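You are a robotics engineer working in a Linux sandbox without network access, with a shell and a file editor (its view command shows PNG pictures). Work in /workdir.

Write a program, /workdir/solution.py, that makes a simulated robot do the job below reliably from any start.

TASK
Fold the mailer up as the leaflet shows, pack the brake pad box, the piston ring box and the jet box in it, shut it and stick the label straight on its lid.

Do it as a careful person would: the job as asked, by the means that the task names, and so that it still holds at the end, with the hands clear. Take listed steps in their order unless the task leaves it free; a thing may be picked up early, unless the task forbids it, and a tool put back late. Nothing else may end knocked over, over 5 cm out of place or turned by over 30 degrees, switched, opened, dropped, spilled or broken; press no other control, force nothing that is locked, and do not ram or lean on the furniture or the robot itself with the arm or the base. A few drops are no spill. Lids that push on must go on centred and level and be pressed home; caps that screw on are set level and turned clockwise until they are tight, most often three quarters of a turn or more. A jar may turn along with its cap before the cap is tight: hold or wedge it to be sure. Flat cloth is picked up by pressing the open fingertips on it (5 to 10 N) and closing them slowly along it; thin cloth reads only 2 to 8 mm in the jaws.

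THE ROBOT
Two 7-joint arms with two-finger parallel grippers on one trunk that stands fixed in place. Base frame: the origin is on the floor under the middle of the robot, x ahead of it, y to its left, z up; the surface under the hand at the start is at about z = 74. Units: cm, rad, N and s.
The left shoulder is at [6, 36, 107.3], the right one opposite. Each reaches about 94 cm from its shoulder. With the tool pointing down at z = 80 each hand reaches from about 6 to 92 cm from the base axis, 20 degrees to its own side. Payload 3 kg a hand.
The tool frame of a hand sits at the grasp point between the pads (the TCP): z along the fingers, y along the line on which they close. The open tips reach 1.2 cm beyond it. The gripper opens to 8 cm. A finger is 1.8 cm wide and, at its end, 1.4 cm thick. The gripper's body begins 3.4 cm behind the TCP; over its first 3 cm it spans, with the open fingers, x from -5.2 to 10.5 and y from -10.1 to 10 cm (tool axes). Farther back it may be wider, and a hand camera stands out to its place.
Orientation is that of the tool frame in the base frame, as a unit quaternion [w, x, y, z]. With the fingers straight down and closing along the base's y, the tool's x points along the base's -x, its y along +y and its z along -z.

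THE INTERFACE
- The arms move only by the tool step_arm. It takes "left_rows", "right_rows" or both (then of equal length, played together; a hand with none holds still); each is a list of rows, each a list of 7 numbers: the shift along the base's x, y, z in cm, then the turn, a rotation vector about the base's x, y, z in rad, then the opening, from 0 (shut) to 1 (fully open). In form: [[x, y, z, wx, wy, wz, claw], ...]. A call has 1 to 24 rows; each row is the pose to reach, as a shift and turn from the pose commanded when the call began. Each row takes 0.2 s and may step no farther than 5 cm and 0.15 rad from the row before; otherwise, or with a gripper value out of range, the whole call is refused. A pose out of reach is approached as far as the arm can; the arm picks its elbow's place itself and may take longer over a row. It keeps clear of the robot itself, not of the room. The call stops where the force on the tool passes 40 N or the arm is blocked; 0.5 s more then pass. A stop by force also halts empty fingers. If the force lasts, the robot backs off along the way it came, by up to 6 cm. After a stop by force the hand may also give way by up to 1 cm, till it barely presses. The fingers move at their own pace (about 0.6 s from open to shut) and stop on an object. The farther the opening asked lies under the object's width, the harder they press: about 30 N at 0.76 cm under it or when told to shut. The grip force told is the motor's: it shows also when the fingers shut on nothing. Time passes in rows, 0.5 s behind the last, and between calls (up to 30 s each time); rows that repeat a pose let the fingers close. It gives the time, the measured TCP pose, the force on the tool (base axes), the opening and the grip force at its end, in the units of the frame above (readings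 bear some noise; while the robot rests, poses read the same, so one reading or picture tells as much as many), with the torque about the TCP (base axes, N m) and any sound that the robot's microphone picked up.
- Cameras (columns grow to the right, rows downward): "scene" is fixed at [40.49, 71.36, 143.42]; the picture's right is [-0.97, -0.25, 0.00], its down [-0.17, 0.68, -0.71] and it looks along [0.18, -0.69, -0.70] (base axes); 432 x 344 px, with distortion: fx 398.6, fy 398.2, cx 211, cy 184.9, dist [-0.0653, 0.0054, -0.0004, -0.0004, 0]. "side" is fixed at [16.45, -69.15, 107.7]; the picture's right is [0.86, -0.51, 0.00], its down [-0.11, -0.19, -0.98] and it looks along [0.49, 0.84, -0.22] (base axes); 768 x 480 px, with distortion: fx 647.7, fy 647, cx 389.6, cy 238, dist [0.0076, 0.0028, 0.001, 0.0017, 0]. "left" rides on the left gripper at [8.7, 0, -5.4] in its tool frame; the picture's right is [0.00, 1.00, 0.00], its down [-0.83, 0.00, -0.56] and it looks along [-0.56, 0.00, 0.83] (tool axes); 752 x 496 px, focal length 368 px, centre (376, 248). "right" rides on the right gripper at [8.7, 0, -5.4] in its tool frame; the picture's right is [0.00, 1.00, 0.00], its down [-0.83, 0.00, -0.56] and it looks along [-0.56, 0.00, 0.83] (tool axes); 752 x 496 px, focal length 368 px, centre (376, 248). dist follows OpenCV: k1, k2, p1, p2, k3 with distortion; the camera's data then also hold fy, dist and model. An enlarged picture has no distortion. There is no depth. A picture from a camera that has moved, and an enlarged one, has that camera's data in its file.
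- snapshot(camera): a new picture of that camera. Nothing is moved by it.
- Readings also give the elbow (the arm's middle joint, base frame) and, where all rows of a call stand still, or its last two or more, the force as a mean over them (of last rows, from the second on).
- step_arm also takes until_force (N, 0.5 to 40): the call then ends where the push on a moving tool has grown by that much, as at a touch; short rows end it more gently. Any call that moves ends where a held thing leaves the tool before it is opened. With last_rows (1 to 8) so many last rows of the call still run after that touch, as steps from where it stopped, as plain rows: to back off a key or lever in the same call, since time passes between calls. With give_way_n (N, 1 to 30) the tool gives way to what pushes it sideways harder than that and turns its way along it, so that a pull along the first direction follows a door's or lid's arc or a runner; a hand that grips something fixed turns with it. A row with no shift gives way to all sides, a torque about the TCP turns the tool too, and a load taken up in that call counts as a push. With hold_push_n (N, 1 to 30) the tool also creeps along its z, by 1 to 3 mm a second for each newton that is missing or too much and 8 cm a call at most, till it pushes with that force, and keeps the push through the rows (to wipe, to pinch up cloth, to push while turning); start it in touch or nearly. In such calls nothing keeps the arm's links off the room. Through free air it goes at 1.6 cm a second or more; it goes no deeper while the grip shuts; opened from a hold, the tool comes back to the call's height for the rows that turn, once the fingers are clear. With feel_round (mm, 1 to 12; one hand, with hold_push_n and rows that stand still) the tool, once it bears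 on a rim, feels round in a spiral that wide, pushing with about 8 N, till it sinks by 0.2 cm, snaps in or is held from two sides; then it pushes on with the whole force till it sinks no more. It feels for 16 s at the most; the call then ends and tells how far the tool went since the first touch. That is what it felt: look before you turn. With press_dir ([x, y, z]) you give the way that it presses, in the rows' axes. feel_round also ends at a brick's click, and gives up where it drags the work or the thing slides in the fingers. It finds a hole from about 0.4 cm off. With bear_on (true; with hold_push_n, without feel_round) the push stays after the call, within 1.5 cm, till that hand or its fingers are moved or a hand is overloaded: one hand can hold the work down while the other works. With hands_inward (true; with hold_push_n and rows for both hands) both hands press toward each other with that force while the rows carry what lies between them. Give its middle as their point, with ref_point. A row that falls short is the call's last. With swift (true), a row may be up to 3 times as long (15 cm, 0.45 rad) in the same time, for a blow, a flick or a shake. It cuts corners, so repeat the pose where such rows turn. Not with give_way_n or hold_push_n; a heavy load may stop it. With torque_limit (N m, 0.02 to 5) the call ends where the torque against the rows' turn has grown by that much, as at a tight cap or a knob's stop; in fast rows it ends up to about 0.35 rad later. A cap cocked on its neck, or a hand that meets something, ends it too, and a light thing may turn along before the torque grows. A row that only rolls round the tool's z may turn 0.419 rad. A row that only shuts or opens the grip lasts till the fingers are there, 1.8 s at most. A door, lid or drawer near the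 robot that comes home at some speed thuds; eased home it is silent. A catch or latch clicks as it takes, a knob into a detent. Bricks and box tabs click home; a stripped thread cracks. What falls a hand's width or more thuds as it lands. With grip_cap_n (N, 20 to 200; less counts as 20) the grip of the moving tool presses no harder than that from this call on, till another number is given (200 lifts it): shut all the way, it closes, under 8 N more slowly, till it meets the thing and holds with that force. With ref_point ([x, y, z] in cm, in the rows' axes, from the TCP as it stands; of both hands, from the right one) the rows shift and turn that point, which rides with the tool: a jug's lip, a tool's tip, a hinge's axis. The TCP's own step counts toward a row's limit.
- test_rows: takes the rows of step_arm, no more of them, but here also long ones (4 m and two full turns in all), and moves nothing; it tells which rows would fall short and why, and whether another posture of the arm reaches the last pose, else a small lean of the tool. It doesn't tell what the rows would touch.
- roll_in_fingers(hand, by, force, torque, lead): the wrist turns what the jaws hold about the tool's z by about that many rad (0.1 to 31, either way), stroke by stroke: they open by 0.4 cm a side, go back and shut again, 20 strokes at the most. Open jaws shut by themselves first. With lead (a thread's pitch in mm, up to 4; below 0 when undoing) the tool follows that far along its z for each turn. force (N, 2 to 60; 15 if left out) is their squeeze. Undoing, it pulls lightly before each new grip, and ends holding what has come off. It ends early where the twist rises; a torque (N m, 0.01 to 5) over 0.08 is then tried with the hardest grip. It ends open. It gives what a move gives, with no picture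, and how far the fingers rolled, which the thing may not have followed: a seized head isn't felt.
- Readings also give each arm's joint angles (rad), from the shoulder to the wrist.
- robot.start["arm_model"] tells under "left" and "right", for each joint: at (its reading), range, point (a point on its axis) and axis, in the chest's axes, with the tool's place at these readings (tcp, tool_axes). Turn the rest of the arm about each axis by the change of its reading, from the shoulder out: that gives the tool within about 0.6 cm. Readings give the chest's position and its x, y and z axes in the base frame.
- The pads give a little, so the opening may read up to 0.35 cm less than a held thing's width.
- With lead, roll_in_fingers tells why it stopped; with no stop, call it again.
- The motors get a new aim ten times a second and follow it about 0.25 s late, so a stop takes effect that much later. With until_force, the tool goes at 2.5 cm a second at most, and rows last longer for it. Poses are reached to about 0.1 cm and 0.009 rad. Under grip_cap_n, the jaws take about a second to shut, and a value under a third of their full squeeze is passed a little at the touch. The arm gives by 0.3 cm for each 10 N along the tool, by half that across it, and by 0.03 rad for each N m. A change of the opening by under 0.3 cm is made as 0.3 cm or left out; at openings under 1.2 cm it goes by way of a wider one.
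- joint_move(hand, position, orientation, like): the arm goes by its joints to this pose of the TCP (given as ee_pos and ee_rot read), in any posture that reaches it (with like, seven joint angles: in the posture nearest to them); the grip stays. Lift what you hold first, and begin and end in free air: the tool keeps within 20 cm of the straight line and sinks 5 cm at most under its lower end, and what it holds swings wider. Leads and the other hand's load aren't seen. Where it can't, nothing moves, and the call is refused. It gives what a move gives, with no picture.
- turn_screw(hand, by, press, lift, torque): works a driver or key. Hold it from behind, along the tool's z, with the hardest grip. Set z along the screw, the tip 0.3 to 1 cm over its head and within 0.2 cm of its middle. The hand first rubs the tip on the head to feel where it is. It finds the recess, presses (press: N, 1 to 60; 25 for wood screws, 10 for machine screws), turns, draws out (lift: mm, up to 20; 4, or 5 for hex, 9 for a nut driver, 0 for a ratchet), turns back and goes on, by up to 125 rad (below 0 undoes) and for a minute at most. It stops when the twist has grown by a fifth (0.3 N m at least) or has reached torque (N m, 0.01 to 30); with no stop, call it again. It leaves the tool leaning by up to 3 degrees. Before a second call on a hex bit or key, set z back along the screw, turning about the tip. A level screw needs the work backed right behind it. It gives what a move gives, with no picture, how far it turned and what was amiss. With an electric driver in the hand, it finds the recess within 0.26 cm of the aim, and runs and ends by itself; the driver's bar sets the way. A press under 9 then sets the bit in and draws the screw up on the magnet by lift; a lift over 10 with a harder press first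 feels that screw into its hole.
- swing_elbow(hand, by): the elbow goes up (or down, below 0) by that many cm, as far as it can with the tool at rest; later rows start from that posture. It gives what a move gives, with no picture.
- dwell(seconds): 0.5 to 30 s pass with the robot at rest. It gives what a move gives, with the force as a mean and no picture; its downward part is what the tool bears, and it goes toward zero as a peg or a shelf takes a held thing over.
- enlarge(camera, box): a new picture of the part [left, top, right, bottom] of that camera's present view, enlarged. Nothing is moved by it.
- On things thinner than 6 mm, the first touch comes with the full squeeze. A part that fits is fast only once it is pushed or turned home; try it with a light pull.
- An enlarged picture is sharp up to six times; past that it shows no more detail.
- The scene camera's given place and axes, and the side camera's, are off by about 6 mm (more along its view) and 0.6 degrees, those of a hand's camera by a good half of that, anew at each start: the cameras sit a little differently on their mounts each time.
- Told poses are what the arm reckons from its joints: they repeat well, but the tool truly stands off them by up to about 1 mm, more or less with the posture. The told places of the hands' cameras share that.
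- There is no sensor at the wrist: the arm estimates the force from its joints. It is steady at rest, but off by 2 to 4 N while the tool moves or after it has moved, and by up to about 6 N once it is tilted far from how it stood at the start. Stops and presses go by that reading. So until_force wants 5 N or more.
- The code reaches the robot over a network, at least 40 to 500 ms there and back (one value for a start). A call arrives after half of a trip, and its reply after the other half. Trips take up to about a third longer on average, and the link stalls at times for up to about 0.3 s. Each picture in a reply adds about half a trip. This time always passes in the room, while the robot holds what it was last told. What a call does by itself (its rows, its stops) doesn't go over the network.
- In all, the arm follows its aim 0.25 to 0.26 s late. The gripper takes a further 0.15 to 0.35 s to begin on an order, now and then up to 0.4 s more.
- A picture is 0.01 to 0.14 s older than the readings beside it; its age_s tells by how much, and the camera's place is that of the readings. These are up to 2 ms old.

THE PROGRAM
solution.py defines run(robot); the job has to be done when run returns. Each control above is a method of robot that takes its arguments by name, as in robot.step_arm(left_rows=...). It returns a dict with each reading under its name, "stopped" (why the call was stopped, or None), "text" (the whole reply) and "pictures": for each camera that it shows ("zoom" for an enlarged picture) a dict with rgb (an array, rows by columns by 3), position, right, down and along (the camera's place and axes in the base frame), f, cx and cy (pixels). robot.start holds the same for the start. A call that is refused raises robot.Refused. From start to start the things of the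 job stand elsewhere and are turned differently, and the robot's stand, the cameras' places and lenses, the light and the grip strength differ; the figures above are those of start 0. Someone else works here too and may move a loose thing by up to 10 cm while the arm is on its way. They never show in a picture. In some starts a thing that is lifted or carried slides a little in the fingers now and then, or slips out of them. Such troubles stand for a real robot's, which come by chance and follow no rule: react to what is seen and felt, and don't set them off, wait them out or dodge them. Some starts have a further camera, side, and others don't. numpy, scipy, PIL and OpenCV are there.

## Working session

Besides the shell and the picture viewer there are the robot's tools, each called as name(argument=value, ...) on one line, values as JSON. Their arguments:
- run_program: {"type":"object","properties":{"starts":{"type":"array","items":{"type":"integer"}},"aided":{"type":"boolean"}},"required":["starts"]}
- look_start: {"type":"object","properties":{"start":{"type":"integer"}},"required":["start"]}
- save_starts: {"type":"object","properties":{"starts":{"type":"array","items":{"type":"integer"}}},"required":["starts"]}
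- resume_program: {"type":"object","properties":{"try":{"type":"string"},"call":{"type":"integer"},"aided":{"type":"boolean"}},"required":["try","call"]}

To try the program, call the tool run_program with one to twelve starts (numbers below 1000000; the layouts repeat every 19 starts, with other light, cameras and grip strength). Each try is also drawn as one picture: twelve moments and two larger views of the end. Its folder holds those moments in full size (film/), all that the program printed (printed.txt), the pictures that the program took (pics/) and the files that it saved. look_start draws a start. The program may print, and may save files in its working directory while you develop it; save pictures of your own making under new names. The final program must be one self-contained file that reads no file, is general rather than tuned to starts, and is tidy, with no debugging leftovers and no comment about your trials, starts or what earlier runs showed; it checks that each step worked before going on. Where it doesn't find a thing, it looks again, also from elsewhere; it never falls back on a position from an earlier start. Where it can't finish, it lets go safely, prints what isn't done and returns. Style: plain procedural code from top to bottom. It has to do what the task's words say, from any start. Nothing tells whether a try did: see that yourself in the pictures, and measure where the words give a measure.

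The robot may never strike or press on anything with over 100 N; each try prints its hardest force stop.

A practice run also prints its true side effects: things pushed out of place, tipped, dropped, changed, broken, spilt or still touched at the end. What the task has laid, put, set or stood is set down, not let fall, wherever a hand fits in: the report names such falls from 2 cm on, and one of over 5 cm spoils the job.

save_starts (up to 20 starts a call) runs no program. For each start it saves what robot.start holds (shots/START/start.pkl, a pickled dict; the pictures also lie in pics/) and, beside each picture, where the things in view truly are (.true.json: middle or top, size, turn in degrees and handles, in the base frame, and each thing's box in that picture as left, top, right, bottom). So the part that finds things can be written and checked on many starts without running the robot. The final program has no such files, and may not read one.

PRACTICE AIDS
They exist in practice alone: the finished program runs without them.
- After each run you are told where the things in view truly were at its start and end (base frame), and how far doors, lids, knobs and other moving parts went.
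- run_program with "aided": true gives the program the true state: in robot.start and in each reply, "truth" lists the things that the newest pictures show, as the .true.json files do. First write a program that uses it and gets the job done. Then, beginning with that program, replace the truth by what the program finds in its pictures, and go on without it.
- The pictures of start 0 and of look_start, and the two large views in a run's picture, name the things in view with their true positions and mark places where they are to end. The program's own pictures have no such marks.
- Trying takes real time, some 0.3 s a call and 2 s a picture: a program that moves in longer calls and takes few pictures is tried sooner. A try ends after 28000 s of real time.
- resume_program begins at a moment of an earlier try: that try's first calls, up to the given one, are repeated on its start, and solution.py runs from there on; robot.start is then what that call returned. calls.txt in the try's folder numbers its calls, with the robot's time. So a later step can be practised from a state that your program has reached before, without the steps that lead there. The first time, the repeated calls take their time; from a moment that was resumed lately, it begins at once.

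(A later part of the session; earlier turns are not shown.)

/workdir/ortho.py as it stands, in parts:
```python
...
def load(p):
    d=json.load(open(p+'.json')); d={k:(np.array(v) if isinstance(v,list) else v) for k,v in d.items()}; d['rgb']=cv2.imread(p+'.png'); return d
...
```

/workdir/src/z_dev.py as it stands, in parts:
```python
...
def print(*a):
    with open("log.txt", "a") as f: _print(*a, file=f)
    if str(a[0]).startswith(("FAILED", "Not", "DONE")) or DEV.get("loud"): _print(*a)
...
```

```bash
cd /workdir && cat runs/104_start110/printed.txt | tail -5; cut -c1-150 runs/$(ls runs | tail -1)/log.txt | grep -v "^before\|^by joints\|opened"
```

```text
[201] side: B=88 F=88 Lbe=172 Lfe=102 Lw=-6 lid=-7 Rbe=96 M=[ 0.   0.2  0.2 -0.2  0. ] | L[0 4 8] 0.51 R[-1 -1 -1] 7.99 share=1.0
[218] 140: B=88 F=88 Lbe=172 Lfe=102 Lw=-6 Rbe=96 Rfe=103 M=[0.  0.2 0.2 0.8 0. ] | L[0 1 5] 0.51 R[-2  0  2] 3.21
[222] closed o0.0 t-0.2 i0.0 | F[-2  0 -1] w0.81 z3.58 clicks 0
[224] inward o0.0 t-0.2 i0.0 | F[-1  1  1] w0.81 z3.08 clicks 0
[227] off: B=88 Lbe=172 Lfe=102 Lw=-6 lid=-7 Rbe=87 Rfe=87 M=[0.  0.2 0.2 0.8 0. ] | L[-1  1  7] 0.51 R[-2  2  0] 3.51 clicks=0
[230] pinch the mailer: B=87 Lbe=172 Lfe=102 Lw=-5 lid=-6 Rbe=87 Rfe=87 M=[-0.1  0.2  0.2 -0.2  0. ] | L[-1  2  2] 0.54 R[-2  2  0] 3.51
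[233] side: B=87 F=87 Lbe=172 Lfe=102 Lw=-6 lid=-6 M=[-0.1  0.2  0.2 -0.4  0. ] | L[0 2 2] 0.51 R[-1  0  0] 7.99 share=1.0
[250] 140: B=88 Lbe=172 Lfe=102 Lw=-6 Rbe=92 Rfe=92 Ri=36 Rt=99 M=[-0.1  0.2  0.1 -0.4  0. ] | L[-1  3  6] 0.51 R[1 1 4] 3.27
[254] closed o89.9 t71.2 i108.9 | F[ 1  4 -1] w0.95 z3.52 clicks 0
  #255  heard: click, click stops so far: 1, the hardest at 50 N
[256] inward o90.3 t80.0 i100.2 | F[-1  4  9] w1.27 z3.36 clicks 2
[259] pressed 2.76 o89.6 t89.5 i89.9 | F[-1  0  1] w1.78 z2.80 clicks 2
[263] off: B=89 Lbe=172 Lfe=102 Lw=-7 Ri=90 Rt=90 M=[0.  0.1 0.2 0.6 0. ] | L[-2  1  2] 0.51 R[-1  0  0] 3.48 clicks=2
[269] pinch the front wall: B=89 F=89 Lbe=172 Lfe=102 Lw=-7 Ri=90 Rt=90 M=[-0.1  0.1  0.2 -0.4  0. ] | L[-2  1  4] 0.51 R[0 1 2] 0.30
[272] released: B=88 Lfe=102 Ri=90 Rt=90 M=[-0.1  0.1  0.2 -0.4  0. ] | L[-2  2  2] 5.48 R[0 0 1] 0.27
[279] side: B=88 Lfe=102 Ri=90 Rt=90 M=[-0.1  0.1  0.2 -0.3  0. ] | L[0 0 0] 7.97 R[-1 -1  1] 0.30 share=1.0
[296] 140: Lbe=103 Lfe=102 Ri=90 Rt=89 M=[-0.1  0.1  0.2 -0.3  0. ] | L[-2  0  1] 3.19 R[-2  0  0] 0.27
[300] closed o0.1 t0.8 i0.0 | F[-2  0  0] w0.97 z3.52 clicks 0
[302] inward o0.1 t0.8 i0.0 | F[0 1 0] w0.97 z3.04 clicks 0
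[305] off: Ri=90 Rt=89 M=[-0.1  0.1  0.2 -0.3  0. ] | L[-1  1 -2] 3.48 R[ 0 -1  0] 0.27 clicks=0
[308] pinch the mailer: Ri=90 Rt=89 M=[-0.1  0.1  0.2 -0.3  0. ] | L[ 0  1 -2] 3.48 R[-1 -1  0] 0.30
[311] side: B=88 Ri=90 Rt=89 M=[-0.1  0.1  0.2 -0.2  0. ] | L[0 0 0] 7.97 R[-1  0  0] 0.30 share=1.0
  #327  left hand out of reach, approached as far as the arm can: row 19 (row 19: joint 1 at its end (1 is at the shoulder); short by 0.4 cm and 0.087
[328] 140: Lbe=93 Lfe=93 Li=27 Lt=99 Ri=90 Rt=89 M=[-0.  -0.   0.2 -0.2  0. ] | L[0 1 2] 3.48 R[-1 -1  0] 0.27
  #329  left hand out of reach, approached as far as the arm can: row 2 (row 2: joint 1 at its end (1 is at the shoulder); short by 0.5 cm and 0.052 r
FAILED in fold_side_wall(LEFT,1) a hand could not go its way [1192, 1162, 582]
[330] failed: Lbe=93 Lfe=93 Li=26 Lt=99 Ri=90 Rt=89 M=[-0.   0.1  0.2  0.8  0. ] | L[0 0 0] 3.29 R[ 0 -1  0] 0.27
```

```bash
cd /workdir && python3 - <<'E'
import numpy as np,glob,os
np.set_printoptions(precision=2,suppress=True,linewidth=200)
for l in open('runs/105_start113/joints.txt'):
    w=l.split(); n=int(w[0])
    if n in (273,275,276,277,280,284,289,292,295,299,304,309,312,316,321,324,327): print(n,w[1],np.array(w[2:9],float))
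# normal passes: joints at the view pose and extreme of joint 1 during the wall
for d in sorted(glob.glob('runs/0[789]*_start*')):
    if not os.path.exists(d+'/joints.txt') or not os.path.exists(d+'/ck_slide_back.pkl') or not os.path.exists(d+'/ck_let_go_of_wallLEFT.pkl'): continue
    import pickle
    a=pickle.load(open(d+'/ck_slide_back.pkl','rb'))['n']; b=pickle.load(open(d+'/ck_let_go_of_wallLEFT.pkl','rb'))['n']
    J=np.array([[float(x) for x in l.split()[2:12]] for l in open(d+'/joints.txt') if a<int(l.split()[0])<=b])
    print(d[5:],'view',J[0,:3],'j1 range',J[:,0].min().round(2),J[:,0].max().round(2),'pos',J[-1,7:9])
E
```

```text
273 go [ 1.07 -0.47 -1.15  2.88  0.9   0.68  0.79]
275 unwind [ 0.96 -0.9  -0.52  2.72 -0.41  1.28 -0.78]
276 travel [ 0.37 -0.78 -0.01  2.73 -0.01  1.18 -1.16]
277 travel [ 0.44 -0.49  0.09  2.73  0.06  0.9  -1.04]
280 go [ 0.61  0.09 -0.4   2.81  1.59  0.79 -1.23]
284 go [ 0.78 -0.05 -0.18  2.73  1.69  0.59 -0.91]
289 go [ 0.56 -0.1  -0.34  2.87  1.44  0.73 -1.04]
292 go [ 0.75  0.12 -0.12  2.66  1.86  0.63 -1.07]
295 go [ 1.    0.3  -0.14  2.56  1.35  0.23 -0.4 ]
299 go [ 1.03  0.32 -0.24  2.61  0.28  0.24  0.56]
304 go [ 1.33  0.1  -0.55  2.53 -0.16  0.69  0.95]
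309 travel [ 1.27 -0.64 -0.74  2.71 -0.51  1.   -0.6 ]
312 go [ 1.73 -0.82 -1.89  2.96  0.12  0.03 -0.29]
316 go [ 2.04 -0.77 -1.64  2.9   0.29 -0.12  0.01]
321 go [ 1.55 -0.76 -1.63  3.    0.15  0.13 -0.2 ]
324 go [ 2.27 -0.87 -1.85  2.83  0.3  -0.24 -0.08]
327 go [ 2.86 -0.48 -2.24  2.74  0.19 -0.13  0.37]
070_start11 view [-0.87 -1.03  0.7 ] j1 range -0.87 1.21 pos [37.67 17.36]
070_start4 view [-0.14 -0.51  0.43] j1 range -0.14 1.23 pos [39.17 13.54]
070_start5 view [-0.05 -0.2   0.62] j1 range -0.05 0.87 pos [43.04 -0.82]
070_start6 view [ 0.17 -0.48  0.17] j1 range 0.18 1.26 pos [38.47 10.31]
070_start7 view [ 0.11 -0.2   0.14] j1 range 0.1 0.74 pos [47.7 12.4]
075_start19 view [ 0.2  -0.32  0.12] j1 range 0.2 0.94 pos [43.09 10.5 ]
075_start32 view [ 0.25 -0.46  0.18] j1 range 0.25 1.43 pos [38.27  7.02]
075_start33 view [ 0.34 -0.23  0.16] j1 range 0.34 0.94 pos [43.23  2.9 ]
075_start41 view [ 0.39 -0.17  0.17] j1 range 0.39 0.9 pos [43.22 -2.38]
075_start54 view [ 0.38 -0.4   0.19] j1 range 0.38 1.11 pos [37.98  2.46]
075_start55 view [ 0.43 -0.5   0.04] j1 range 0.43 1.11 pos [37.47  7.44]
076_start21 view [ 0.02 -0.51  0.4 ] j1 range 0.02 1.35 pos [37.49  9.2 ]
076_start24 view [ 0.4  -0.17  0.16] j1 range 0.4 0.85 pos [43.11 -0.56]
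076_start29 view [ 0.29 -0.41  0.2 ] j1 range 0.29 1.3 pos [38.18  4.2 ]
076_start31 view [ 0.26 -0.41  0.26] j1 range 0.26 1.27 pos [38.26  3.06]
076_start37 view [-0.3  -0.69  0.75] j1 range -0.36 1.02 pos [37.64  7.66]
076_start46 view [ 0.3  -0.27  0.11] j1 range 0.3 0.97 pos [42.87  6.79]
076_start47 view [-0.94 -1.09  0.71] j1 range -0.94 1.19 pos [37.55 18.66]
076_start53 view [ 0.17 -0.56  0.05] j1 range 0.17 1.28 pos [37.52 15.82]
080_start21 view [-0.   -0.52  0.44] j1 range -0.0 1.33 pos [37.59  9.13]
080_start23 view [ 0.19 -0.51  0.1 ] j1 range 0.19 1.26 pos [38.22 13.14]
080_start25 view [ 0.13 -0.49  0.21] j1 range 0.13 1.39 pos [38.7  10.18]
080_start26 view [ 0.14 -0.19  0.11] j1 range 0.11 0.8 pos [48.11 12.27]
080_start39 view [ 0.39 -0.17  0.17] j1 range 0.39 0.96 pos [43.58 -1.16]
080_start46 view [ 0.31 -0.28  0.11] j1 range 0.31 1.01 pos [42.62  6.67]
080_start49 view [-0.78 -0.97  0.65] j1 range -0.78 1.24 pos [37.89 16.9 ]
080_start53 view [ 0.11 -0.56  0.12] j1 range 0.11 1.29 pos [37.82 15.92]
093_start110 view [ 0.14 -0.53  0.08] j1 range 0.14 1.27 pos [38.36 15.77]
093_start113 view [ 0.79 -0.87 -0.55] j1 range 0.37 1.0 pos [37.85  7.6 ]
```

```bash
cd /workdir && ls && grep -n "def fold_side_wall" -A60 src/d_fold.py | head -150
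```

```text
bak
build.py
chk.py
conf.py
dry.py
e1.py
ed.py
endpics.py
final.py
geo.py
jl.py
kin.py
lay.pkl
lg.sh
lib0.py
lint.py
load.py
mont.py
ortho.py
pics
probe.py
runs
shots
solution.py
src
start0
summ.py
t_box.py
t_chk.py
t_col.py
t_draw.py
t_flip.py
t_lab.py
t_lay.py
t_leaf.py
t_leaf2.py
t_leaf3.py
t_left.py
t_mail.py
t_pack.py
t_place.py
t_room.py
t_shift.py
t_shut.py
t_vis.py
v
vis0.py
556:def fold_side_wall(hand, layers):
557-    """Roll a side wall in while the other hand holds so many layers of the mailer; if that slid, grip anew and try again."""
558-    for _ in range(3):
559-        raise_side_wall(hand)
560-        roll_side_wall(hand)
561-        locked = lock_side_wall(hand)
562-        let_go_of_wall(hand)
563-        if locked:
564-            return
565-        go({-hand: [(None, 1.5)] * 5})
566-        pinch(-hand, layers, "the mailer")
567-    raise Failed("a side wall could not be raised")
568-
569-
570-def hold_front_wall(hand):
571-    grip = in_box(tool((-HALF_DEPTH - 0.1, 7.0 * hand, 5.4), -Z, hand * Y))
572-    travel(hand, shift(0, 0, 8) @ grip, 6)
573-    go({hand: shift(0, 0, 3.5) @ grip})
574-    go({hand: grip}, step=0.6)
575-    go({hand: [(None, 1.3)] * 3})
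576-    pinch(hand, 1, "the front wall")
577-
578-
579-def let_go_of_front_wall(hand):
580-    go({hand: [(None, 1.5), (None, 4), (None, 4)]})
581-    go({hand: shift(0, 0, 9) @ aim[hand]})
582-    go_park(LEFT, RIGHT)
583-
584-
585-def slide_back():
586-    """Slide the mailer back from the boxes, and on until the left hand has room to work on its side."""
587-    place = job["box"] @ shift(max(0, 38 - job["box"][0, 3]), -job["aside"], 0)
588-    while not within_reach(LEFT, apply(place, (-8, 13.7, 0))):
589-        place = place @ shift(0, -0.5, 0)
590-    slide_mailer(RIGHT, place)
```

```bash
cd /workdir && cat src/c_motion.py
```

```text
# ---------------------------------------------------------------- moving

class Failed(Exception):
    """A step could not be finished."""


state = {}
aim, jaws, pins = {}, {}, {}


def measured(hand):
    w, x, y, z = state["reply"][NAME[hand] + "_ee_rot"]
    return pose(state["reply"][NAME[hand] + "_ee_pos"], Rotation.from_quat([x, y, z, w]).as_matrix())


def opening(hand):
    return state["reply"][NAME[hand] + "_opening"]


def begin(robot):
    state.update(robot=robot, reply=robot.dwell(seconds=0.5), sounds="", jolts=0)
    for hand in (LEFT, RIGHT):
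        aim[hand], jaws[hand] = measured(hand), min(8.0, opening(hand))


def wait(seconds):
    state["reply"] = state["robot"].dwell(seconds=seconds)
    state["sounds"] += state["reply"]["text"]


def plan_rows(ways, step, spin):
    """Cut the hands' ways, lists of poses or of (pose, jaw width), into equally many short rows."""
    stops = {}
    for hand, way in ways.items():
        stops[hand] = [(aim[hand], jaws[hand])]
        for stop in way if isinstance(way, list) else [way]:
            target, width = stop if isinstance(stop, tuple) else (stop, stops[hand][-1][1])
            stops[hand].append((stops[hand][-1][0] if target is None else target, width))
    longest = max(map(len, stops.values()))
    rows = {hand: [] for hand in ways}
    for i in range(1, longest):
        legs = {hand: (way[min(i, len(way)) - 1], way[min(i, len(way) - 1)]) for hand, way in stops.items()}
        sizes = [4 * np.linalg.norm(difference(between(a[0], b[0], k / 4), between(a[0], b[0], (k + 1) / 4)), axis=1)
                 / (step, spin) for a, b in legs.values() for k in range(4)]
        count = max(1, int(np.ceil(np.max(sizes) - 1e-6)))
        for hand, (a, b) in legs.items():
            rows[hand] += [(between(a[0], b[0], (k + 1) / count), b[1]) for k in range(count)]
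    return rows


def relative_rows(hand, rows):
    return [[*map(float, np.concatenate(difference(aim[hand], target))), float(np.clip(width / 8, 0, 1))]
            for target, width in rows]


def send(rows, **options):
    state["reply"] = state["robot"].step_arm(
        **{NAME[hand] + "_rows": relative_rows(hand, rows[hand]) for hand in rows}, **options)
    state["sounds"] += state["reply"]["text"]
    return state["reply"]["stopped"] or ""


def pushing(hand):
    """The options of a move in which a hand keeps pushing down, and goes on with that afterwards."""
    return {"hold_push_n": pins[hand], "press_dir": [0, 0, -1], "bear_on": True}


def still_pressing(hand):
    return NAME[hand] + "_still pressing with" in state["reply"]


def bear_down(hand):
    """Make a hand push down and stay so; a stop of either hand ends a push, so it may have to be asked again."""
    for _ in range(4):
        send({hand: [(aim[hand], jaws[hand])] * 6}, **pushing(hand))
        if still_pressing(hand):
            return
        aim[hand] = measured(hand)
    raise Failed("a hand could not keep the work pressed down")


def move(ways, step=4.0, spin=0.13, slack=1.2, carrying=False, **options):
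    """Move one hand or both along their ways. False where something stopped them or they fell short.

    A jolt to a hand that only holds the work stops the other too, which then goes on.
    """
    rows = plan_rows(ways, step, spin)
    done, patience = 0, state["jolts"] + 2
    while done < len(next(iter(rows.values()))):
        part = {hand: rows[hand][done:done + min(24, int(2.6 / spin))] for hand in rows}
        stopped = send(part, **options)
        row = re.search(r"row (\d+)", stopped)
        count = min(int(row.group(1)) if row else 24, len(next(iter(part.values()))))
        short = False
        for hand in part:
            aim[hand], jaws[hand] = part[hand][count - 1]
            off, askew = np.linalg.norm(difference(aim[hand], measured(hand)), axis=1)
            if stopped or off > slack or askew > slack / 10:
                aim[hand], short = measured(hand), True
        jolted = False
        for hand in {LEFT, RIGHT} - set(part):
            if NAME[hand] + " hand" in stopped:
                aim[hand], jolted = measured(hand), True
            if hand in pins and (stopped or not still_pressing(hand)):
                aim[hand] = measured(hand)
                bear_down(hand)
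        state["jolts"] += jolted
        harmless = jolted or "held thing" in stopped and not carrying
        if short and (not harmless or state["jolts"] > patience):
            return False
        done += count
        if short:
            bridges = plan_rows({hand: part[hand][count - 1] for hand in part}, step, spin)
            rows = {hand: rows[hand][:done] + bridges[hand] + rows[hand][done:] for hand in rows}
    return True


def go(ways, **options):
    if not move(ways, **options):
        raise Failed("a hand could not go its way")


def by_joints(hand, target):
    """Go to a pose in free air by the joints, in the arm's plainest posture with its elbow up."""
    x, y = target[:2, 3] - SHOULDER * (1, hand)
    heading = -hand * np.arctan2(y, x)
    turned = Rotation.from_matrix(target[:3, :3]).as_quat()
    arms("before")
    state["reply"] = state["robot"].joint_move(
        hand=NAME[hand], position=target[:3, 3].tolist(), orientation=np.roll(turned, 1).tolist(),
        like=[heading, -0.5, 0, 2.6, 0, 0.9, heading - hand * attitude(target)[2]])
    aim[hand] = measured(hand)
    arms("by joints")


def park(hand):
    return in_box(tool((-2, 27 * hand, 34), -Z, hand * Y)), 8


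def unwind(hand, leeway=1.0):
    """Where an arm's elbow has swung far round on its way, take the free hand aside and bring the elbow back up."""
    if not -1.1 < state["reply"][NAME[hand] + "_joint angles"][2] / leeway < 0.7:
        move({hand: park(hand)})
        by_joints(hand, park(hand)[0])


def go_park(*hands):
    move({hand: park(hand) for hand in hands})
    for hand in hands:
        unwind(hand, 0.4)


def travel(hand, target, width):
    """Bring a free hand to a pose in the air; where a joint runs into its end, go on by the joints."""
    unwind(hand)
    if move({hand: (target, width)}):
        return
    if state["reply"]["stopped"]:
        raise Failed("a hand met something on its way")
    by_joints(hand, target)
    go({hand: (target, width)})


def set_jaws(hand, width, **options):
    move({hand: [(None, width)] * 2}, **options)


def look(hand):
    return make_view(hand, state["robot"].snapshot(camera=NAME[hand])["pictures"][NAME[hand]])
```

```bash
cd /workdir && cat src/d_fold.py
```

```text
# ---------------------------------------------------------------- finding the blank

TABLE, TABLE_DEPTH = 74.0, 63.0
job = {}


def survey():
    """Look over the table from three pairs of places, find the blank and calibrate the cameras on it."""
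    for ahead, aside in ((0, 0), (-8, 0), (6, 8), (6, -8)):
        views = []
        for place, fingers, camera in (((48, 21, 44), (sin(12), 0, -cos(12)), (-1, 0, 0)),
                                       ((44, 17, 32), -Z, Y), ((55, 19, 34), -Z, (1, 0.4, 0))):
            go({hand: (tool(vec(*place) * (1, hand, 1) + (ahead, aside, TABLE), vec(*fingers), vec(*camera) * (1, hand, 1)), 8)
                for hand in (LEFT, RIGHT)})
            views += [look(LEFT), look(RIGHT)]
        frame, _ = search_outline(views[2:], BLANK_OUTLINE, TABLE, ((0, 110), (-60, 60)), 0.4, range(-44, 45, 2))
        job["box"], share = calibrate(views, frame)
        job["edge"], contrast = find_table_edge(views, job["box"])
        note("survey", pic=False, share=share, contrast=contrast, edge=job["edge"][0, 3])
        go({hand: tool((44, 24 * hand, TABLE + 30), -Z, hand * Y) for hand in (LEFT, RIGHT)})
        if share > 0.55:
            return
    raise Failed("the blank was not found")


def locate_label():
    """Find the label on its feeder from high up, and make sure of it from close above."""
    level, edge = TABLE + FEEDER_TOP, job["edge"][0, 3]
    for x, y in ((20, -26), (20, -40), (8, -30), (30, -18)):
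        go({RIGHT: (tool((edge + x, job["box"][1, 3] + y, TABLE + 40), -Z, -X), 8)})
        frame, _ = find_label(look(RIGHT), level, ((edge + 8, edge + 48), (-62, job["box"][1, 3])))
        go({RIGHT: frame @ tool((-4, 0, 18), -Z, -X)})
        job["label"], share = find_label(look(RIGHT), level, [(middle - 14, middle + 14) for middle in frame[:2, 3]])
        note("label", pic=False, xy=job["label"][:2, 3], yaw=yaw_of(job["label"]), share=share)
        if share > 0.75:
            return
    raise Failed("the label was not found")


def within_reach(hand, place):
    """Whether a hand that points down at this place is far enough from its shoulder for the elbow to bend so far."""
    return np.linalg.norm(place[:2] - SHOULDER * (1, hand)) > 27


def feeder_in(frame):
    """Points that cover the label and its feeder from above, in this frame."""
    parts = (((-1.85, -6, 0), (9.95, 6, 0)), ((-4.25, -3, 0), (0, 3, 0)))
    return apply(inverse(frame), np.vstack([filled(job["label"], *part) for part in parts]))


def flipping_place():
    """Where to flip the base: so far forward that the tuck flap is within reach and the side wall clears the feeder."""
    askew = max(0, yaw_of(inverse(job["edge"]) @ job["box"]))
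    for pull in np.arange(0, 20, 0.5):
        place = job["box"] @ shift(-pull, 0, 0) @ turn(Z, -askew, vec(28, 0, 0))
        crease = apply(place, (HALF_DEPTH, 0, 0))[0]
        x, y, _ = feeder_in(place).T
        if crease < job["edge"][0, 3] + 5 or crease < 45 and np.all((x > 16.5) | (y < -26.5)):
            break
    return place


def folding_places(middle):
    """Where to fold the front ears, where the rest, and how far aside that is to leave room in front of the feeder."""
    at_edge = job["edge"] @ shift(HALF_DEPTH + 1.2, apply(inverse(job["edge"]), middle)[1], 0)
    for aside in np.arange(0, 8.6, 0.5):
        place = at_edge @ shift(0, aside, 0)
        x, y, _ = feeder_in(place).T
        roomy = np.hypot((x - 16.7).clip(0), (np.abs(y + 19) - 8).clip(0)).min() > 1.8
        if roomy and within_reach(RIGHT, apply(place, (-8, -13.7, 0))):
            break
    for first in [place] + [at_edge @ shift(inward, 0, 0) for inward in np.arange(0, 9, 0.5)]:
        if all(within_reach(hand, apply(first, (-8, 13.7 * hand, 0))) for hand in (LEFT, RIGHT)):
            break
    return first, place, aside


def in_box(frame):
    return job["box"] @ frame


def leave(hand, way):
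    """Draw a hand off what it pressed on, and take up its measured place again."""
    pins.pop(hand, None)
    go({hand: shift(*way) @ aim[hand]}, slack=2.5)
    aim[hand] = measured(hand)


def touch_down(hand, target, push):
    """Come down on a place until the fingers touch, and stay there with this push; False if nothing is there."""
    if not move({hand: shift(0, 0, 0.9) @ target}):
        return False
    aim[hand] = measured(hand)
    if move({hand: shift(0, 0, -1.1) @ target}, step=0.15, until_force=5):
        return False
    pins[hand] = push
    bear_down(hand)
    return True


def press_down(hand, target, push):
    if not touch_down(hand, target, push):
        raise Failed("the fingers did not find what they were to press on")


def pinch(hand, layers, what):
    """Shut a hand on so many layers of card; a stop by force halts the fingers, so they may be told again."""
    for _ in range(3):
        set_jaws(hand, 0, grip_cap_n=200)
        note("pinch " + what)
        if -0.2 < opening(hand) - layers * CARD < 0.4:
            return
    raise Failed(f"the fingers missed {what}")


def overhang(point):
    return -apply(inverse(job["edge"]) @ job["box"], point)[0]


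def view_pose(hand):
    return in_box(tool((0, 19.5 * hand, 27), -Z, hand * Y))


def refind_blank(hand):
    """Look at the flat blank again and take up its true place; how far that is from where it was thought to lie."""
    before, view = job["box"], look(hand)
    job["box"], share = fit_flat([view], before, BLANK_OUTLINE)
    if share < 0.5:
        window = [(middle - 48, middle + 48) for middle in before[:2, 3]]
        frame, _ = search_outline([view], BLANK_OUTLINE, TABLE, window, 0.4, range(-44, 45, 2))
        job["box"], share = max((job["box"], share), fit_flat([view], frame, BLANK_OUTLINE), key=lambda fit: fit[1])
    note("blank", pic=False, share=share)
    return np.linalg.norm(job["box"][:3, 3] - before[:3, 3])


def refind_side(hand):
    """Take up the blank's true place from the outline of the side wall that still lies flat under this hand."""
    outline = side_outline(hand)
    for elsewhere in ((0, 0, 0), (0, 2 * hand, 6), (3, 4 * hand, 2)):
        travel(hand, shift(*elsewhere) @ view_pose(hand), 8)
        view = look(hand)
        frame, share = fit_flat([view], job["box"], outline)
        if share < 0.6:
            window = [(middle - 42, middle + 42) for middle in job["box"][:2, 3]]
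            frame, _ = search_outline([view], outline, TABLE, window, 0.3, yaw_of(job["box"]) + np.arange(-20, 21, 2))
            frame, share = fit_flat([view], frame, outline)
        if share >= 0.6:
            job["box"] = frame
            note("side", pic=False, share=share)
            return
    raise Failed("the blank was lost from sight")


def drag_spot(hand, lean):
    """The hand on the side wall; leaning back, it leaves the front wall to the other."""
    nearer = max(0, hand * yaw_of(inverse(job["edge"]) @ job["box"]))
    return in_box(tool((-2.5 + 0.12 * lean + 0.2 * nearer, 12.0 * hand, CARD + 1.3), (-sin(lean), 0, -cos(lean)), -X))


def pin_flat_blank(pin, lean):
    """Press on the blank, with a look before and after to see that it has stayed where it was."""
    for _ in range(5):
        go({pin: shift(0, 0, 3) @ drag_spot(pin, lean), -pin: view_pose(-pin)})
        if refind_blank(-pin) < 0.8:
            if touch_down(pin, drag_spot(pin, lean), 14) and refind_blank(-pin) < 1.5:
                return
            leave(pin, (0, 0, 3))
    raise Failed("the blank could not be held down")


def drag_blank(pin, lean):
    """Press on the blank and pull it forward until its front wall stands out over the table's edge."""
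    pin_flat_blank(pin, lean)
    for _ in range(8):
        missing = 2.3 - overhang((-13.2, -7.5 * pin, 0))
        if missing < 0.3:
            return
        way = -min(missing, 4) * job["edge"][:3, 0]
        go({pin: shift(*(1.15 * way)) @ aim[pin]}, step=0.6, **pushing(pin))
        job["box"] = shift(*(0.9 * way)) @ job["box"]
        refind_blank(-pin)
    raise Failed("the blank did not slide to the table's edge")


def drag_to_edge():
    """Bring the blank to the table's edge; one hand stays on it, and the one at its nearer corner will lift it."""
    first = LEFT if yaw_of(inverse(job["edge"]) @ job["box"]) > 0 else RIGHT
    if not within_reach(first, vec(job["edge"][0, 3] - 2, job["box"][1, 3] + 7.2 * first)):
        first = -first
    job["first"], pin = first, -first
    go({pin: shift(0, 0, 22) @ drag_spot(pin, 0), first: view_pose(first)})
    drag_blank(pin, 0)
    leave(pin, (0, 0, 3))
    drag_blank(pin, 28)
    pins[pin] = 28
    bear_down(pin)


def front_grip(hand, depth=3.0, gap=0.0, tilt=0.0):
    """The hand on the flat front wall, in the blank's frame; tilt lifts it off that plane about the wall's edge."""
    edge = vec(-13.2, 7.2 * hand, CARD / 2)
    grip = turn(Z, -10 * hand, edge) @ tool(edge + (depth - TIP) * X + gap * Z, X, hand * Y)
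    return turn(Y, tilt, edge) @ grip


def take_front_wall():
    """Hook one finger under the front wall's edge, swing the wall up between the fingers and pinch it."""
    hand = job["first"]

    def fork(angle, depth, width, pitch=70):
        frame = panel_pose("front", {"front": angle}) @ front_grip(hand, depth, width / 2 - CARD / 2, pitch - angle)
        return in_box(frame), width

    def back(frame, up):
        return shift(*(up * Z - 1.4 * job["box"][:3, 0])) @ frame

    under = fork(0, 2.1, 8)[0]
    go({hand: [back(fork(0, 2.1, 8, 90)[0], 10), back(under, 3.5)]})
    go({hand: [back(under, 0), under]}, step=1.0)
    go({hand: [fork(a, 2.1 + max(0, a - 35) / 25, 8) for a in range(0, 56, 5)]}, step=1.0)
    go({hand: [fork(55, 2.9, w) for w in (7, 6, 5, 4, 3, 2, 2)] + [fork(a, 3.0, 2) for a in (60, 65, 70)]}, step=1.0)
    go({hand: [(in_box(panel_pose("front", {"front": 70}) @ front_grip(hand)), 1.3)] * 2})
    pins[-hand] = 10
    bear_down(-hand)
    pinch(hand, 1, "the front wall")
    go({hand: [in_box(panel_pose("front", {"front": a}) @ front_grip(hand)) for a in range(75, 91, 5)]})


def flipped(hand, angle, lean):
    """The hand on the front wall while the base stands on the back crease at this angle."""
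    hinge = vec(HALF_DEPTH, 0, CARD / 2 + 0.15 * min(1, angle / 30))
    return in_box(turn(Y, angle, hinge) @ panel_pose("front", {"front": lean - angle}) @ front_grip(hand))


def flap_pin(hand):
    """The hand on the tuck flap, leaning away from the hand that swings the base; the right one spares the feeder."""
    fingers, camera = ((0, -sin(18), -cos(18)), (-0.5, -0.9, 0)) if hand == LEFT else ((-sin(12), sin(4), -1), (-1, 0.6, 0))
    return tool((28.3, 6.1 * hand, CARD + TIP + 0.3), fingers, camera)


def crease_back_wall():
    """Hold the tuck flap down and swing the base over by its front wall, so that the back wall stays raised."""
    hand = job["first"]
    pin = -hand
    leave(pin, (2, 0, 9))
    go({pin: (in_box(tool((6, 22 * pin, 22), -Z, -X)), 0)})
    go({hand: flipped(hand, 10, 90)})
    first, job["place"], job["aside"] = folding_places(job["box"][:3, 3])
    job["box"] = flipping_place()
    go({hand: flipped(hand, 10, 90)}, step=1.5, spin=0.06)
    spot = in_box(flap_pin(pin))
    go({pin: [in_box(tool((22, 13 * pin, 17), -Z, -X)), shift(0, 0, 7) @ spot]})
    press_down(pin, spot, 12)
    go({hand: [flipped(hand, a, 90 + a / 14) for a in range(16, 137, 8)]})
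    note("flipped")
    wait(20)
    go({hand: [flipped(hand, a, 90 + a / 14) for a in range(130, 79, -10)]})
    leave(pin, (0, 0, 2))
    go({pin: [shift(0, 0, 8) @ spot, in_box(tool((24, 15 * pin, 16), -Z, -X)), in_box(tool((10, 32 * pin, 25), -Z, -X))]})
    go({hand: [flipped(hand, a, 90 + a / 14) for a in range(72, 7, -8)]})
    job["box"] = first
    go({hand: flipped(hand, 8, 90)}, step=1.5, spin=0.06)
    go({hand: flipped(hand, 1, 90)}, step=0.4)
    pin_side_wall(pin)
    let_go = shift(*(-1.8 * job["box"][:3, 0])) @ aim[hand]
    go({hand: [(None, 4), (None, 8), (None, 8), let_go, shift(0, 0, 6) @ let_go]}, step=1.5)
    refind_side(hand)
    if pin == LEFT:
        change_pin(RIGHT)


def pin_side_wall(hand):
    spot = in_box(tool((0.7, 19.6 * hand, CARD + TIP), -Z, hand * Y))
    travel(hand, shift(0, 0, 14) @ spot, 7)
    go({hand: shift(0, 0, 3) @ spot})
    press_down(hand, spot, 22)


def front_push(hand, angle):
    """The hand, shut and upright, against the front wall's edge or, once that has passed the top, on its face."""
    folded = panel_pose("front", {"front": angle})
    tip = apply(folded, (-HALF_DEPTH - WALL, 0, 0)) - 1.77 * Z if angle < 90 else apply(folded, (-HALF_DEPTH - 5.3, 0, 0))
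    aside = next((y for y in (5.5, 2.5, 0) if within_reach(hand, apply(job["box"], (-14.6, y * hand, 0)))), -3)
    return in_box(tool(tip + (-0.9, aside * hand, TIP), -Z, -X))


def set_front_wall(hand):
    before = shift(*(-1.5 * job["box"][:3, 0])) @ front_push(hand, 32)
    travel(hand, shift(0, 0, 14) @ before, 0)
    go({hand: before})
    go({hand: [front_push(hand, a) for a in range(32, 141, 6)]}, step=1.0)
    go({hand: [front_push(hand, a) for a in range(142, 159, 2)]}, step=0.3, slack=2.5)
    wait(28)
    go({hand: [front_push(hand, a) for a in range(155, 69, -5)]}, step=0.8)
    leave(hand, (0, 0, 6))
    note("set", pic=False)


def ear_fork(hand, angle):
    """Pose and jaw width astride the front ear at this angle.

    The wrist can't follow the ear below 30 degrees, so there the outer finger leads it with its edge, and the jaws stay wider.
    """
    crease, askew = vec(-HALF_DEPTH - 0.2, EAR_Y * hand, 0), max(0, 30 - angle)
    width = np.interp(askew, (0, 10, 65), (1.0, 1.6, 7))
    edge = tool(crease + (-0.5 + askew / 150, (4.9 - askew / 150) * hand, 3.3 + TIP), -Z, -hand * Y)
    return in_box(turn(Z, -hand * angle, crease) @ edge @ turn(Z, hand * askew) @ shift(0.9, -hand * width / 2, 0)), width


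def front_ear_way(hand):
    """Poses and jaw widths that lead one finger round the front ear's crease while the other backs the wall."""
    way = []
    for angle in range(30, 161, 10):
        x = -HALF_DEPTH + 3.8 * sin(angle) - 0.15 * cos(angle) - 2.0 * np.clip((100 - angle) / 50, 0, 1)
        y = EAR_Y + 3.8 * cos(angle) + 0.15 * sin(angle) + 0.9
        backing = -HALF_DEPTH - 0.15 - 1.3 * np.clip((150 - angle) / 30, 0, 1)
        width = max(3.0 if angle < 130 else 1.3, x - backing)
        way.append((tool((x - width / 2, y * hand, 3.3 + TIP), -Z, hand * Y), width))
    return way + [(tool((-HALF_DEPTH + 0.15, 6.8 * hand, 3.3 + TIP), -Z, hand * Y), 1.3)]


def crease_front_ear(hand):
    astride, width = ear_fork(hand, -50)
    travel(hand, shift(0, 0, 9) @ astride, width)
    go({hand: [shift(0, 0, 4) @ astride, astride]}, step=1.5)
    go({hand: [ear_fork(hand, a) for a in range(-45, 31, 5)]})
    note("forked")
    go({hand: [ear_fork(hand, a) for a in range(40, 141, 10)]})
    wait(3)
    go({hand: [ear_fork(hand, a) for a in range(130, 79, -10)]})
    go({hand: shift(0, 0, 5.5) @ aim[hand]})


def fold_front_ear(hand):
    for _ in range(3):
        jolts = state["jolts"]
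        crease_front_ear(hand)
        if state["jolts"] == jolts:
            break
        refind_side(hand)
    way = [(in_box(p), width) for p, width in front_ear_way(hand)]
    go({hand: [(shift(0, 0, 5.5) @ way[0][0], way[0][1]), way[0]]})
    go({hand: way[:8]}, step=0.6)
    go({hand: way[8:]}, step=0.3)
    pinch(hand, 2, "a front ear")
    wait(2)


def release_front_ear(hand):
    go({hand: [(in_box(p), width) for p, width in front_ear_way(hand)[-1:-10:-1]]}, step=0.4)
    go({hand: shift(*(2 * hand * job["box"][:3, 1])) @ aim[hand]})
    leave(hand, (0, 0, 9))
    note("ear set")


def from_side(hand, x, y, pitch=24):
    """A hand that comes in from its side as low as it can, with the middle between its fingertips over this place."""
    height = CARD + 0.45 + 5.17 * cos(pitch) - 5.7 * sin(pitch)
    return tool((x, y * hand, height), (0, -hand * cos(pitch), -sin(pitch)), Z) @ shift(0, 0, -TIP)


def back_ear_way(hand):
    entry = ((6.3, 16.4, 1.6, 7), (6.3, 14.2, 1.6, 7), (4.6, 14.2, 1.6, 7), (4.3, 14.2, 0, 7), (4.0, 14.2, 0, 6))
    way = [(shift(0, 0, up) @ from_side(hand, x, y, 36), width) for x, y, up, width in entry]
    for angle in range(0, 126, 5):
        width = np.interp(angle, (0, 60, 85, 105), (5.2, 3.5, 3.0, 0))
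        x = HALF_DEPTH - 4.2 * sin(angle) + 0.15 * cos(angle) - FINGER * np.clip((angle - 75) / 40, 0, 1)
        y = EAR_Y + 4.2 * cos(angle) + 0.15 * sin(angle) + 0.5
        way.append((from_side(hand, x - width / 2, y, np.interp(angle, (45, 100), (36, 24))), width))
    return way


def back_hold(hand):
    return from_side(hand, HALF_DEPTH - 0.15, 7.4)


def back_squeeze_way(hand):
    wide, middle = 5.5, 6.6
    astride = from_side(hand, middle, 7.4)
    entry = [shift(0, 0, 1.6) @ from_side(hand, middle, y, 36) for y in (15.5, 11.5)] + [astride]
    return [(in_box(frame), wide) for frame in entry] + [
        (in_box(between(astride, back_hold(hand), k / 8)), wide + (1.3 - wide) * k / 8) for k in range(1, 9)]


def fold_back_ear(hand):
    way = [(in_box(p), width) for p, width in back_ear_way(hand)]
    above = shift(*(4 * hand * job["box"][:3, 1] + 14 * Z)) @ way[0][0]
    unwind(hand)
    go({hand: [(in_box(tool((1, 24 * hand, 18), -Z, hand * Y)), 7), above, shift(0, 0, 3) @ way[0][0]]})
    go({hand: way[:2]}, step=1.0)
    go({hand: way[2:]}, step=0.6)
    wait(3)
    way = back_squeeze_way(hand)
    go({hand: [in_box(from_side(hand, 2, 11)), in_box(shift(0, 0, 1.6) @ from_side(hand, 2, 15.5, 36))] + way[:1] * 3}, step=1.0)
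    go({hand: way[1:]}, step=0.6)
    pinch(hand, 2, "a back ear")


def release_back_wall(hand):
    way = back_squeeze_way(hand)[::-1]
    go({hand: way}, step=0.8)
    go({hand: shift(*(4 * hand * job["box"][:3, 1] + 14 * Z)) @ aim[hand]})
    aim[hand] = measured(hand)
    note("released")


def slide_mailer(hand, place):
    """Slide the mailer to a place with the hand that holds it."""
    go({hand: place @ inverse(job["box"]) @ aim[hand]}, step=0.8)
    job["box"] = place


def change_pin(hand):
    """Hold the blank down with this hand and free the other."""
    pin_side_wall(hand)
    leave(-hand, (0, 0, 14))
    refind_side(-hand)


def fold_front_ears():
    set_front_wall(LEFT)
    fold_front_ear(LEFT)
    release_front_ear(LEFT)
    change_pin(LEFT)
    fold_front_ear(RIGHT)
    if np.linalg.norm(job["place"][:2, 3] - job["box"][:2, 3]) > 0.6:
        leave(LEFT, (0, 0, 3))
        slide_mailer(RIGHT, job["place"])
        pin_side_wall(LEFT)
    release_front_ear(RIGHT)
    refind_side(RIGHT)


def fold_back_ears():
    fold_back_ear(RIGHT)
    release_back_wall(RIGHT)
    go({RIGHT: in_box(tool((1, -24, 18), -Z, -Y))})
    change_pin(RIGHT)
    fold_back_ear(LEFT)
    leave(RIGHT, (0, 0, 14))


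def side_point(hand, outer, roll, along, inner):
    """A point on the outside of a side wall, measured from its top, with the outer wall and the roll at these angles."""
    first = np.interp(roll, (0, 100, 180), (0, 68, 90))
    folds = {("outer", hand): outer, ("top", hand): first, ("inner", hand): roll - first}
    if inner:
        return apply(panel_pose(("inner", hand), folds), (0, (17.61 + along) * hand, 0))
    return apply(panel_pose(("outer", hand), folds), (0, (16.92 - along) * hand, 0))


def leaning(hand, lean, tip, width, inner=False):
    """A hand that leans out to its side with its jaws across the side wall.

    tip is the end of the outer finger's pad, or with inner the far edge of the inner fingertip.
    """
    across = width / 2 + FINGER if inner else -width / 2
    return in_box(tool(tip - 0.3 * X, (0, -hand * sin(lean), -cos(lean)), -X) @ shift(0, hand * across, -TIP)), width


TIPPING = 6


def raise_side_wall(hand):
    """Tip the box with the other hand, get a finger under the side wall, stand it up and begin the roll."""
    refind_side(hand)
    level = aim[-hand]
    tipped = in_box(turn(X, TIPPING * hand, vec(0, -14.7 * hand, 0))) @ inverse(job["box"]) @ level
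    under = leaning(hand, 45, vec(0, 22.9 * hand, 1.7), 8)[0]
    outside = shift(*(2.5 * hand * job["box"][:3, 1])) @ under
    go({hand: [shift(0, 0, 14) @ outside, shift(0, 0, 3) @ outside]})
    go({-hand: tipped}, spin=0.03)
    go({hand: [outside, under]}, step=0.8)
    way = []
    for outer in range(12, 91, 6):
        sunk = np.interp(outer, (12, 40, 90), (2.0, 2.8, 3.3))
        edge = side_point(hand, outer, outer / 9, INNER_WALL, True)
        slant = min(45, 90 - outer * 10 / 9)
        way.append(leaning(hand, 45, edge - sunk * vec(0, hand * sin(slant), cos(slant)), 8))
    go({hand: way[:1], -hand: level}, step=0.5, spin=0.03)
    go({hand: way[1:]}, step=0.8)
    bend = [leaning(hand, 45, side_point(hand, 90, roll, 3.3, True), 8) for roll in range(15, 41, 5)]
    go({hand: bend}, step=0.4)
    wait(8)
    go({hand: bend[::-1] + way[:4:-1]})
    clear = aim[hand] @ shift(0, 0, -5)
    go({hand: [clear] + [(clear @ shift(0, 4 * hand, 0), 0)] * 4})


def roll_pose(hand, roll):
    """The hand with one fingertip on the outer wall and one on the inner."""
    low = side_point(hand, 90, roll, np.interp(roll, (60, 100, 170), (1.2, 2.8, 3.5)), False)
    high = side_point(hand, 90, roll, np.interp(roll, (60, 100, 170), (2.2, 3.0, 3.5)), True)
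    span = high - low
    return leaning(hand, np.degrees(np.arctan2(span[2], -hand * span[1])), low, np.linalg.norm(span))


def roll_side_wall(hand):
    def push(outer, roll, width):
        return leaning(hand, 45, side_point(hand, outer, roll, 3.5, True), width, inner=True)

    go({hand: push(32, 20, 0)})
    go({hand: [push(outer, 20, 0) for outer in range(35, 91, 5)] + [push(90, roll, 0) for roll in (26, 32, 38)]}, step=0.6)
    go({hand: [push(90, 38, width) for width in (1.5, 1.5, 2, 2.5, 3, 3.5, 4, 4.5, 4.5, 4.5)]})
    note("opened", pic=False)
    go({hand: [roll_pose(hand, roll) for roll in range(60, 141, 5)]}, step=0.4, spin=0.05)
    note("140")


def astride_wall(hand, lean, reach):
    """The hand astride a rolled wall, its inner fingertip this far inside the wall's outer face."""
    off = 2.4 * sin(max(0, -lean))
    return leaning(hand, lean, vec(0.3, (HALF_WIDTH + CARD / 2 + off) * hand, 3.4), reach + off)


def rock_wall(hand):
    """Close on the wall with the inner finger rising, so that the tabs ride over the base, then rock them down."""
    closing = ((-10, 2.9), (-10, 2.4), (-7.7, 1.9), (-5, 1.5), (0, 0.9))
    go({hand: [astride_wall(hand, *stop) for stop in closing for _ in range(3)]}, step=0.3, spin=0.04)
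    tab("closed", hand)
    grip = inverse(job["box"]) @ aim[hand]
    inward = shift(0, 0, -0.35) @ turn(X, 13 * hand, vec(0, (HALF_WIDTH + CARD / 2) * hand, 4.6))
    go({hand: in_box(inward @ grip)}, step=0.3, spin=0.03)
    tab("inward", hand)


def lock_side_wall(hand):
    """Work the tabs into their slots and press the wall home with the palm; False where the jaws find no wall."""
    go({hand: astride_wall(hand, 5, 3.2)}, step=0.3, spin=0.04)
    state["sounds"] = ""
    for attempt in range(5):
        rock_wall(hand)
        if opening(hand) < 1.1 and "click" not in state["sounds"]:
            return False
        if attempt or "click" in state["sounds"]:
            over = astride_wall(hand, 0, 1.0)[0]
            go({hand: [(None, 1.8)] * 3 + [over]}, spin=0.05)
            move({hand: shift(0, 0, -1.4) @ over}, step=0.1, until_force=18)
            depth = measured(hand)[2, 3] - TIP - job["box"][2, 3]
            tab("pressed %.2f" % depth, hand)
            go({hand: over})
            if depth < (3.05 if state["sounds"].count("click") >= 2 else 2.78):
                return True
    raise Failed("a side wall did not lock")


def let_go_of_wall(hand):
    go({hand: [(None, 1.5), (None, 3.5), (None, 3.5)]})
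    go({hand: shift(0, 0, 9) @ aim[hand]})
    aim[hand] = measured(hand)
    note("off", clicks=state["sounds"].count("click"))


def fold_side_wall(hand, layers):
    """Roll a side wall in while the other hand holds so many layers of the mailer; if that slid, grip anew and try again."""
    for _ in range(3):
        raise_side_wall(hand)
        roll_side_wall(hand)
        locked = lock_side_wall(hand)
        let_go_of_wall(hand)
        if locked:
            return
        go({-hand: [(None, 1.5)] * 5})
        pinch(-hand, layers, "the mailer")
    raise Failed("a side wall could not be raised")


def hold_front_wall(hand):
    grip = in_box(tool((-HALF_DEPTH - 0.1, 7.0 * hand, 5.4), -Z, hand * Y))
    travel(hand, shift(0, 0, 8) @ grip, 6)
    go({hand: shift(0, 0, 3.5) @ grip})
    go({hand: grip}, step=0.6)
    go({hand: [(None, 1.3)] * 3})
    pinch(hand, 1, "the front wall")


def let_go_of_front_wall(hand):
    go({hand: [(None, 1.5), (None, 4), (None, 4)]})
    go({hand: shift(0, 0, 9) @ aim[hand]})
    go_park(LEFT, RIGHT)


def slide_back():
    """Slide the mailer back from the boxes, and on until the left hand has room to work on its side."""
    place = job["box"] @ shift(max(0, 38 - job["box"][0, 3]), -job["aside"], 0)
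    while not within_reach(LEFT, apply(place, (-8, 13.7, 0))):
        place = place @ shift(0, -0.5, 0)
    slide_mailer(RIGHT, place)
```

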